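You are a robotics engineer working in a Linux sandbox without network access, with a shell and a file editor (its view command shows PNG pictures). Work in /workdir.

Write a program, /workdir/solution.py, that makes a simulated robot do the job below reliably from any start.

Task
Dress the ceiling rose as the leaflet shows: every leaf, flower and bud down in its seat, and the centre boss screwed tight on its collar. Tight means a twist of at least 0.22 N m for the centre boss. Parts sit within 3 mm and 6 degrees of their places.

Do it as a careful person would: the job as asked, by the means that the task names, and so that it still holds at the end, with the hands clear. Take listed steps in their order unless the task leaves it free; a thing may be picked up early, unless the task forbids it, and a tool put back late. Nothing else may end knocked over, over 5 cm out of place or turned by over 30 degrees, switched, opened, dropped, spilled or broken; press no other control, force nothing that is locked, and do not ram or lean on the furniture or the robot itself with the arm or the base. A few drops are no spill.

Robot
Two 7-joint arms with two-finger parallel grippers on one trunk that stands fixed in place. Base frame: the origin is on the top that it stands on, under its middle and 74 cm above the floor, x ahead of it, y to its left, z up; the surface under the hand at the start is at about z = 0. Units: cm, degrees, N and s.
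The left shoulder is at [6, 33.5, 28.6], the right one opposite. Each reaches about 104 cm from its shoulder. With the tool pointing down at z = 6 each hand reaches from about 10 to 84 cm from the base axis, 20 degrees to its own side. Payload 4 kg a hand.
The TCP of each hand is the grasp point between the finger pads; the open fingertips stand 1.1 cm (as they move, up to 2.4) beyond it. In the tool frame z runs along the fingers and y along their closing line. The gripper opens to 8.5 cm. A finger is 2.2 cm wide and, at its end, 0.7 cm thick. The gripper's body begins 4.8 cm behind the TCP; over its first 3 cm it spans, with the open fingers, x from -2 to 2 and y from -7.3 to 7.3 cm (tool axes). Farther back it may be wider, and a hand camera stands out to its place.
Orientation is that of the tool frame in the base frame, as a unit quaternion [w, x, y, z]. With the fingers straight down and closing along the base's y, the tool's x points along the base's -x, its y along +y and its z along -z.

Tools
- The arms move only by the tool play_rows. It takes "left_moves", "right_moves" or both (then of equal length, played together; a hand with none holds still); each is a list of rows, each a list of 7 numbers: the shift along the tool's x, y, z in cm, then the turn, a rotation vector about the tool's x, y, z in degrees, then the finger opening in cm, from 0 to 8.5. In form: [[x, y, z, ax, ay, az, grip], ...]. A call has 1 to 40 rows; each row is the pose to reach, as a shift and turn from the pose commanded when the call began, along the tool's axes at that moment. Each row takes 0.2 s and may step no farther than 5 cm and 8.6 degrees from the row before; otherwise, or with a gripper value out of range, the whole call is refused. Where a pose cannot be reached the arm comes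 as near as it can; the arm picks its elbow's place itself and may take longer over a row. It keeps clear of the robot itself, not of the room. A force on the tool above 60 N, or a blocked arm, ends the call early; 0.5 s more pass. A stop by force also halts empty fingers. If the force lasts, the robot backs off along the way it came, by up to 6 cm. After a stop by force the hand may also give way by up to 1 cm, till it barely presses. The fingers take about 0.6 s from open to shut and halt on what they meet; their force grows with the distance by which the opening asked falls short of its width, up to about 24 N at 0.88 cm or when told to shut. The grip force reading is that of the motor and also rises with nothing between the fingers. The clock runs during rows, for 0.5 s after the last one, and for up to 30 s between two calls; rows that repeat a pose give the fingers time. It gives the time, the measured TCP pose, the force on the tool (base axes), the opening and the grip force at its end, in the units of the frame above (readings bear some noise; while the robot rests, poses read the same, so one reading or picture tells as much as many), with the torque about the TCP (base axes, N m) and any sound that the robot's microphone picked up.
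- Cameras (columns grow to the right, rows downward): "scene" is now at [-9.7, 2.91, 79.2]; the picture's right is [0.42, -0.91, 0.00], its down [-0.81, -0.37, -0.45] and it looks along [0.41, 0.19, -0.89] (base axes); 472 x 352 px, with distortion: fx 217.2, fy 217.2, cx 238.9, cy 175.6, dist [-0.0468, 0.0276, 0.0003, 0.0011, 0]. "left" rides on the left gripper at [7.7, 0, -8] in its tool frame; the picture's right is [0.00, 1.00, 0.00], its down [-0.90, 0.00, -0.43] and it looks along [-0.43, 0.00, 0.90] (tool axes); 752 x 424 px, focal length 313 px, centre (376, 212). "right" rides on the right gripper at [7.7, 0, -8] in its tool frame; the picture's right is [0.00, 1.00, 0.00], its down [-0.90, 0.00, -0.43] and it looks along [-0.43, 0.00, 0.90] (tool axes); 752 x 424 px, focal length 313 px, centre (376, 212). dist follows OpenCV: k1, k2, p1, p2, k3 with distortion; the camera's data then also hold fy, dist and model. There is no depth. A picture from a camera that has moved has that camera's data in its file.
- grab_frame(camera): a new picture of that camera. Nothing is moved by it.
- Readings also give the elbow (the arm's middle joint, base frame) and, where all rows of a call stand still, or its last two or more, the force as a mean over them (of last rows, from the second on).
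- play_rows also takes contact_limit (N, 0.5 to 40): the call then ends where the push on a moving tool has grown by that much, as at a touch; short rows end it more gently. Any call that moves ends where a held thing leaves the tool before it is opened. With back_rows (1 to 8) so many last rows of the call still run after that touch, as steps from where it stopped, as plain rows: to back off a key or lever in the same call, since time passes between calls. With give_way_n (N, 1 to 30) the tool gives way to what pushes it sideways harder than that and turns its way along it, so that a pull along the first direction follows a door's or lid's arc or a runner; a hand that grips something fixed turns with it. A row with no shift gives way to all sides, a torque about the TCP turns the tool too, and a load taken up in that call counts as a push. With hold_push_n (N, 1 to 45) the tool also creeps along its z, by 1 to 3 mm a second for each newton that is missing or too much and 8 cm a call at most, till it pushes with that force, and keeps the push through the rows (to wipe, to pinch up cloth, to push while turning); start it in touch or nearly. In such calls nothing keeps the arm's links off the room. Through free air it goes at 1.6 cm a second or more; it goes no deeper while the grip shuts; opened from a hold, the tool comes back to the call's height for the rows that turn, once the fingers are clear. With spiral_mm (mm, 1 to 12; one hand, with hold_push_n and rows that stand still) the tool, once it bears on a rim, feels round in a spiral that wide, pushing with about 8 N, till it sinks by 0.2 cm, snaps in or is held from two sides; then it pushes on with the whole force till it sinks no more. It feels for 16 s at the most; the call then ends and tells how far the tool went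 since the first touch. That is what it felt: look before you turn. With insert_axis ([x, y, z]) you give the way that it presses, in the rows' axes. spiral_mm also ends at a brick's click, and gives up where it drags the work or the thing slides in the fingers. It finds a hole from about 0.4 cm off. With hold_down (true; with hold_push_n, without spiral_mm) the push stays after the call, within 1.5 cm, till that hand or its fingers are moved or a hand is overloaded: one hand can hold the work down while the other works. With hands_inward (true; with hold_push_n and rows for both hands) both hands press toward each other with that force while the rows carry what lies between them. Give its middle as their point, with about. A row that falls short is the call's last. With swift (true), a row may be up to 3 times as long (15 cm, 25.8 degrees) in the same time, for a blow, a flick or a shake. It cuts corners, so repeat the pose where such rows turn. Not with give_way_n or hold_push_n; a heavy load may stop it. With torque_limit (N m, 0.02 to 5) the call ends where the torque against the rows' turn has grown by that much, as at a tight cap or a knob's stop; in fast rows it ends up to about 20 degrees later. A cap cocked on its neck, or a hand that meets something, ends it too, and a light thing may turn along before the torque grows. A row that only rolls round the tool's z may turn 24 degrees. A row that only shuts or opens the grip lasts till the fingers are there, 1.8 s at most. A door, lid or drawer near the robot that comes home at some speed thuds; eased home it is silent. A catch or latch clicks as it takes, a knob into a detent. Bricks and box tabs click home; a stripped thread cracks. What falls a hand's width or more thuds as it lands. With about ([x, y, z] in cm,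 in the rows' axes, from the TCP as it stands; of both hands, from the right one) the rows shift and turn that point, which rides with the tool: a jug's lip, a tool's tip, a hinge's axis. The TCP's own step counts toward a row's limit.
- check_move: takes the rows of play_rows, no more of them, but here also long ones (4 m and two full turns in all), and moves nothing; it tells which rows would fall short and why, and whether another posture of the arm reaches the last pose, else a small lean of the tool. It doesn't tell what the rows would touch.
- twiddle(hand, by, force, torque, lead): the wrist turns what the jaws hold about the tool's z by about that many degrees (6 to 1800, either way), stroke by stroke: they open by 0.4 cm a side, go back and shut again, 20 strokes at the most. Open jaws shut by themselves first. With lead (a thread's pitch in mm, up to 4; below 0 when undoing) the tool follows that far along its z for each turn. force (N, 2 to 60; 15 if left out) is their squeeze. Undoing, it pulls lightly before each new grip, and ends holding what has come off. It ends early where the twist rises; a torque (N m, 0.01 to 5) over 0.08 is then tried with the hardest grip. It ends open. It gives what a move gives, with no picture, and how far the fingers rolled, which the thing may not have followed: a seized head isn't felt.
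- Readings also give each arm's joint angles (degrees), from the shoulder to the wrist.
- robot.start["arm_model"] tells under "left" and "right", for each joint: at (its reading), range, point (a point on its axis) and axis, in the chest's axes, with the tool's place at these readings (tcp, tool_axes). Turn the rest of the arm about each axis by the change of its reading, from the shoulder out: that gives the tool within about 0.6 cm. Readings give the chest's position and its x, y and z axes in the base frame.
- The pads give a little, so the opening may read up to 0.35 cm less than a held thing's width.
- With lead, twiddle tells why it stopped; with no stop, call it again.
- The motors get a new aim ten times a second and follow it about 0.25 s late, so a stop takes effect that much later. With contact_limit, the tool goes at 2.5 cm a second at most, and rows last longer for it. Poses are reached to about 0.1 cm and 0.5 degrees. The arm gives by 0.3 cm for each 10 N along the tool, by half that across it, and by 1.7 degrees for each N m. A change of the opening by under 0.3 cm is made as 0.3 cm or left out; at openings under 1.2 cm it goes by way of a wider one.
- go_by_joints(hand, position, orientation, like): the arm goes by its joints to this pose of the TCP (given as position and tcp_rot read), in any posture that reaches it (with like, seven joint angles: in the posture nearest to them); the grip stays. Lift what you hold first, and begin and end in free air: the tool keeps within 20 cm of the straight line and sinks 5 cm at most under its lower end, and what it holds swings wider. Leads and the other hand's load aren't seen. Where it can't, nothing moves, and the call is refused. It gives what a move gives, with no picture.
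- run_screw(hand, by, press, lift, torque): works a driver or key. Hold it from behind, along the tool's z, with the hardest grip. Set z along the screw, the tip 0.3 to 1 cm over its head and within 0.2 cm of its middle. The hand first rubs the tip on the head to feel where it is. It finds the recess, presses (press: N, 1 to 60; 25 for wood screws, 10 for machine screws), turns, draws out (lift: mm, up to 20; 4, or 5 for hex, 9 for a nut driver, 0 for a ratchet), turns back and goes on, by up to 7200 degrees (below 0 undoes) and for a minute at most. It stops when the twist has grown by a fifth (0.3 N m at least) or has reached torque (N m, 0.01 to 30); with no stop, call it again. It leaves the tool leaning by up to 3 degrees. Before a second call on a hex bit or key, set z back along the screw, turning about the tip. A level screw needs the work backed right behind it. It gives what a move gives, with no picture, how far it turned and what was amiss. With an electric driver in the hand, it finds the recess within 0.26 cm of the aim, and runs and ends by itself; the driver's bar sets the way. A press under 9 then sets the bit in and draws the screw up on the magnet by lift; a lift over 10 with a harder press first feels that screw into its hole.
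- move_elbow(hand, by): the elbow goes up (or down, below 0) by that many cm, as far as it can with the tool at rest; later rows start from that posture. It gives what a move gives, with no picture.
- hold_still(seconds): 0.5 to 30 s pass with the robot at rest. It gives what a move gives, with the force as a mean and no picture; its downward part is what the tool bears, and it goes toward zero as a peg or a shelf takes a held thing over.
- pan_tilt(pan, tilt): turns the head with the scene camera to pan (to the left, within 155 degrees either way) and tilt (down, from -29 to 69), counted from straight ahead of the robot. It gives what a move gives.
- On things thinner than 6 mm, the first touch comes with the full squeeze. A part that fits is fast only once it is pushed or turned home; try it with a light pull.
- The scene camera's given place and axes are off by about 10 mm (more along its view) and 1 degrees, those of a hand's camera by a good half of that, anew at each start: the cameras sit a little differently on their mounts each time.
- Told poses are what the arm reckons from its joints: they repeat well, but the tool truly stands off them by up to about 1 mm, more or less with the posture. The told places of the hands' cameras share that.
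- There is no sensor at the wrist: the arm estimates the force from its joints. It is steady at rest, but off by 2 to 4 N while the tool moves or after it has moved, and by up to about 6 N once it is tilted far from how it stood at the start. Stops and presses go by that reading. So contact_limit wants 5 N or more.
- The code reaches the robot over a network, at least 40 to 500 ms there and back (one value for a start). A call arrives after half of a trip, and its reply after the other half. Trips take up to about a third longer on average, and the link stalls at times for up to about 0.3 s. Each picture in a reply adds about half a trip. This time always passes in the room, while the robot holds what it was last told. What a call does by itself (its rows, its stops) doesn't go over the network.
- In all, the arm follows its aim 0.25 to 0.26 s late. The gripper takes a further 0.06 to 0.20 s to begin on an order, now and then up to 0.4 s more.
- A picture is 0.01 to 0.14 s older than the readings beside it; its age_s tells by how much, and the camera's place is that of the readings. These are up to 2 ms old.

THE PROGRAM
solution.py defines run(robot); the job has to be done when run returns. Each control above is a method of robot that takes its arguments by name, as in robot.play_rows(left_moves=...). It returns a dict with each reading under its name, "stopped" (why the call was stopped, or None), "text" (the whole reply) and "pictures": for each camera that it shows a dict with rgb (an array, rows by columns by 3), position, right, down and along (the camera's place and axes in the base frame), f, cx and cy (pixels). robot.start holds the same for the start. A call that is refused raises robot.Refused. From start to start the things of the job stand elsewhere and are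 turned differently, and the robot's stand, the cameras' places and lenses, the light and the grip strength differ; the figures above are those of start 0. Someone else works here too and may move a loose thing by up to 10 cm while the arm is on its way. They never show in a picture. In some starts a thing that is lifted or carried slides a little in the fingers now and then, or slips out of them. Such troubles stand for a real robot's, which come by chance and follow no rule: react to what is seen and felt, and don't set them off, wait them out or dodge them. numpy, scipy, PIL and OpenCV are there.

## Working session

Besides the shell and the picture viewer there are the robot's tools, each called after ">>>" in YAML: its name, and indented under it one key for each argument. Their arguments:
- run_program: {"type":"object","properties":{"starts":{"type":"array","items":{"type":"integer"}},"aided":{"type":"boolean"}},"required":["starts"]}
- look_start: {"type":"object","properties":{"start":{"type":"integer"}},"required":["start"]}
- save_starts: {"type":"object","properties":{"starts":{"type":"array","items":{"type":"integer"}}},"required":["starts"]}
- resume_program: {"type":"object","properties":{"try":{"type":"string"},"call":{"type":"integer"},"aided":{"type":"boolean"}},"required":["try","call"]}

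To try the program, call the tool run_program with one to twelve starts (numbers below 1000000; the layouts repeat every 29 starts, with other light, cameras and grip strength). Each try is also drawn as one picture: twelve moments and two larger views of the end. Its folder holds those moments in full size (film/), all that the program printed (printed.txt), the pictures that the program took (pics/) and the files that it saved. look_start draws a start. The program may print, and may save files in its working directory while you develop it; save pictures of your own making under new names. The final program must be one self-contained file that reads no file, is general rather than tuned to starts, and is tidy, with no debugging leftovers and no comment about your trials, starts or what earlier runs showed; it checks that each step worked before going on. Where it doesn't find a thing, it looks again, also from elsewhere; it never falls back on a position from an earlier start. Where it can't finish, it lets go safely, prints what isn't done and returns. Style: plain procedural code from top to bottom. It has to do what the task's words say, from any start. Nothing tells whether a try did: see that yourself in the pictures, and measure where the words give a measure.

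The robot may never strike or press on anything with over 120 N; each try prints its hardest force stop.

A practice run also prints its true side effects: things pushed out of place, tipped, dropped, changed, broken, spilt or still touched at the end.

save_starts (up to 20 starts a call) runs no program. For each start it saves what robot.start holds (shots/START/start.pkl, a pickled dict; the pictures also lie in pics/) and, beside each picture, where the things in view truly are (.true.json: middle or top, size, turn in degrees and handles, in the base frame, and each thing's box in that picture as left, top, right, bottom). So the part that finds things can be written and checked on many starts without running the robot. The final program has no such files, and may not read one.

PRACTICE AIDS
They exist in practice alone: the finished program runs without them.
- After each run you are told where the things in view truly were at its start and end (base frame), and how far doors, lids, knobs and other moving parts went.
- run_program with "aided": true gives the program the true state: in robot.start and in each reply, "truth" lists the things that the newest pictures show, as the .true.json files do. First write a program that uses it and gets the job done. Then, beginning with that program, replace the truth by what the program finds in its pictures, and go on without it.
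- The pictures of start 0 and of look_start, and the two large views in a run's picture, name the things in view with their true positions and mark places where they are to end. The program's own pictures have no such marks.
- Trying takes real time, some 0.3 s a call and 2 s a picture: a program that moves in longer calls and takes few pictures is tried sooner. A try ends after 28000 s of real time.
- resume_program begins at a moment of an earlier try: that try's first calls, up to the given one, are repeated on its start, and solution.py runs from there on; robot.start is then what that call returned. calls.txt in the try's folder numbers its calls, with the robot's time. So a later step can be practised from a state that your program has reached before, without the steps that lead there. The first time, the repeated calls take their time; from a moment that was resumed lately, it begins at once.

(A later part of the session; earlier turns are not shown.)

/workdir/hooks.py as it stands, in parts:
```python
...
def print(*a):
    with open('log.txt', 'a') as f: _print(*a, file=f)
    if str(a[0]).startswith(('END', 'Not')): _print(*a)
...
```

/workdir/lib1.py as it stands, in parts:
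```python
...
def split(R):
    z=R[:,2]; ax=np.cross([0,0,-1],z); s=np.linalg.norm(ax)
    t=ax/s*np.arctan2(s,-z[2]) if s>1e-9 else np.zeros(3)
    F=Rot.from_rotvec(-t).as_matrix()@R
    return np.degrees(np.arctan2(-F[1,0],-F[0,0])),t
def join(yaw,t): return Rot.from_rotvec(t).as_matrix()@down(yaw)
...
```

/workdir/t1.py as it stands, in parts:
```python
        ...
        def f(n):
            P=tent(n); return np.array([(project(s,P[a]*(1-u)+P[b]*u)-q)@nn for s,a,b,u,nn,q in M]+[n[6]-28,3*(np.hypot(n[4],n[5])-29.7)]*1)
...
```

```bash
cd /workdir && python3 - <<'E'
import glob
for s,lo,hi in ((131,225,345),(126,200,270),(127,215,280)):
    d=f'runs/038_start{s}'
    calls=[l.split() for l in open(d+'/calls.txt')]
    G=[int(c[0]) for c in calls if 'grab_frame' in c]
    N=sorted(int(f.split('/')[-1].split('_')[0]) for f in glob.glob(d+'/pics/*.png')); N=[n for n in N if n]
    print(s,len(G),len(N)); pairs=[(g,n) for g,n in zip(G,N) if lo<=n<=hi]; print(pairs)
    if s==131:
        a=[g for g,n in pairs if n==273][0]; b=[g for g,n in pairs if n==301][0]
        print(' ; '.join(f'{c[0]} {c[1]} {c[3][:4]}' for c in calls if a<=int(c[0])<=b+8))
E
```

```text
131 130 130
[(194, 231), (201, 238), (210, 248), (216, 255), (233, 273), (238, 278), (247, 288), (249, 290), (254, 296), (259, 301), (277, 320), (286, 330), (296, 340), (300, 344)]
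233 387.6 grab ; 234 389.6 play ; 235 390.9 play ; 236 392.2 play ; 237 393.5 play ; 238 393.7 grab ; 239 396.5 play ; 240 398.7 play ; 241 400.1 play ; 242 402.2 play ; 243 404.1 play ; 244 405.6 go_b ; 245 406.9 go_b ; 246 408.4 go_b ; 247 408.6 grab ; 248 411.0 go_b ; 249 411.2 grab ; 250 413.2 play ; 251 414.7 go_b ; 252 416.1 go_b ; 253 417.6 go_b ; 254 417.8 grab ; 255 419.8 play ; 256 421.1 play ; 257 422.4 play ; 258 423.7 play ; 259 423.9 grab ; 260 426.7 play ; 261 428.4 play ; 262 430.1 play ; 263 431.6 go_b ; 264 433.1 go_b ; 265 434.6 go_b ; 266 436.1 go_b ; 267 437.5 go_b
126 119 119
[(168, 200), (174, 207), (179, 212), (191, 226), (197, 232), (200, 235), (204, 240), (208, 244), (219, 256), (228, 266)]
127 121 121
[(181, 217), (186, 222), (198, 236), (204, 242), (206, 244), (211, 250), (216, 255), (226, 266), (235, 275)]
```

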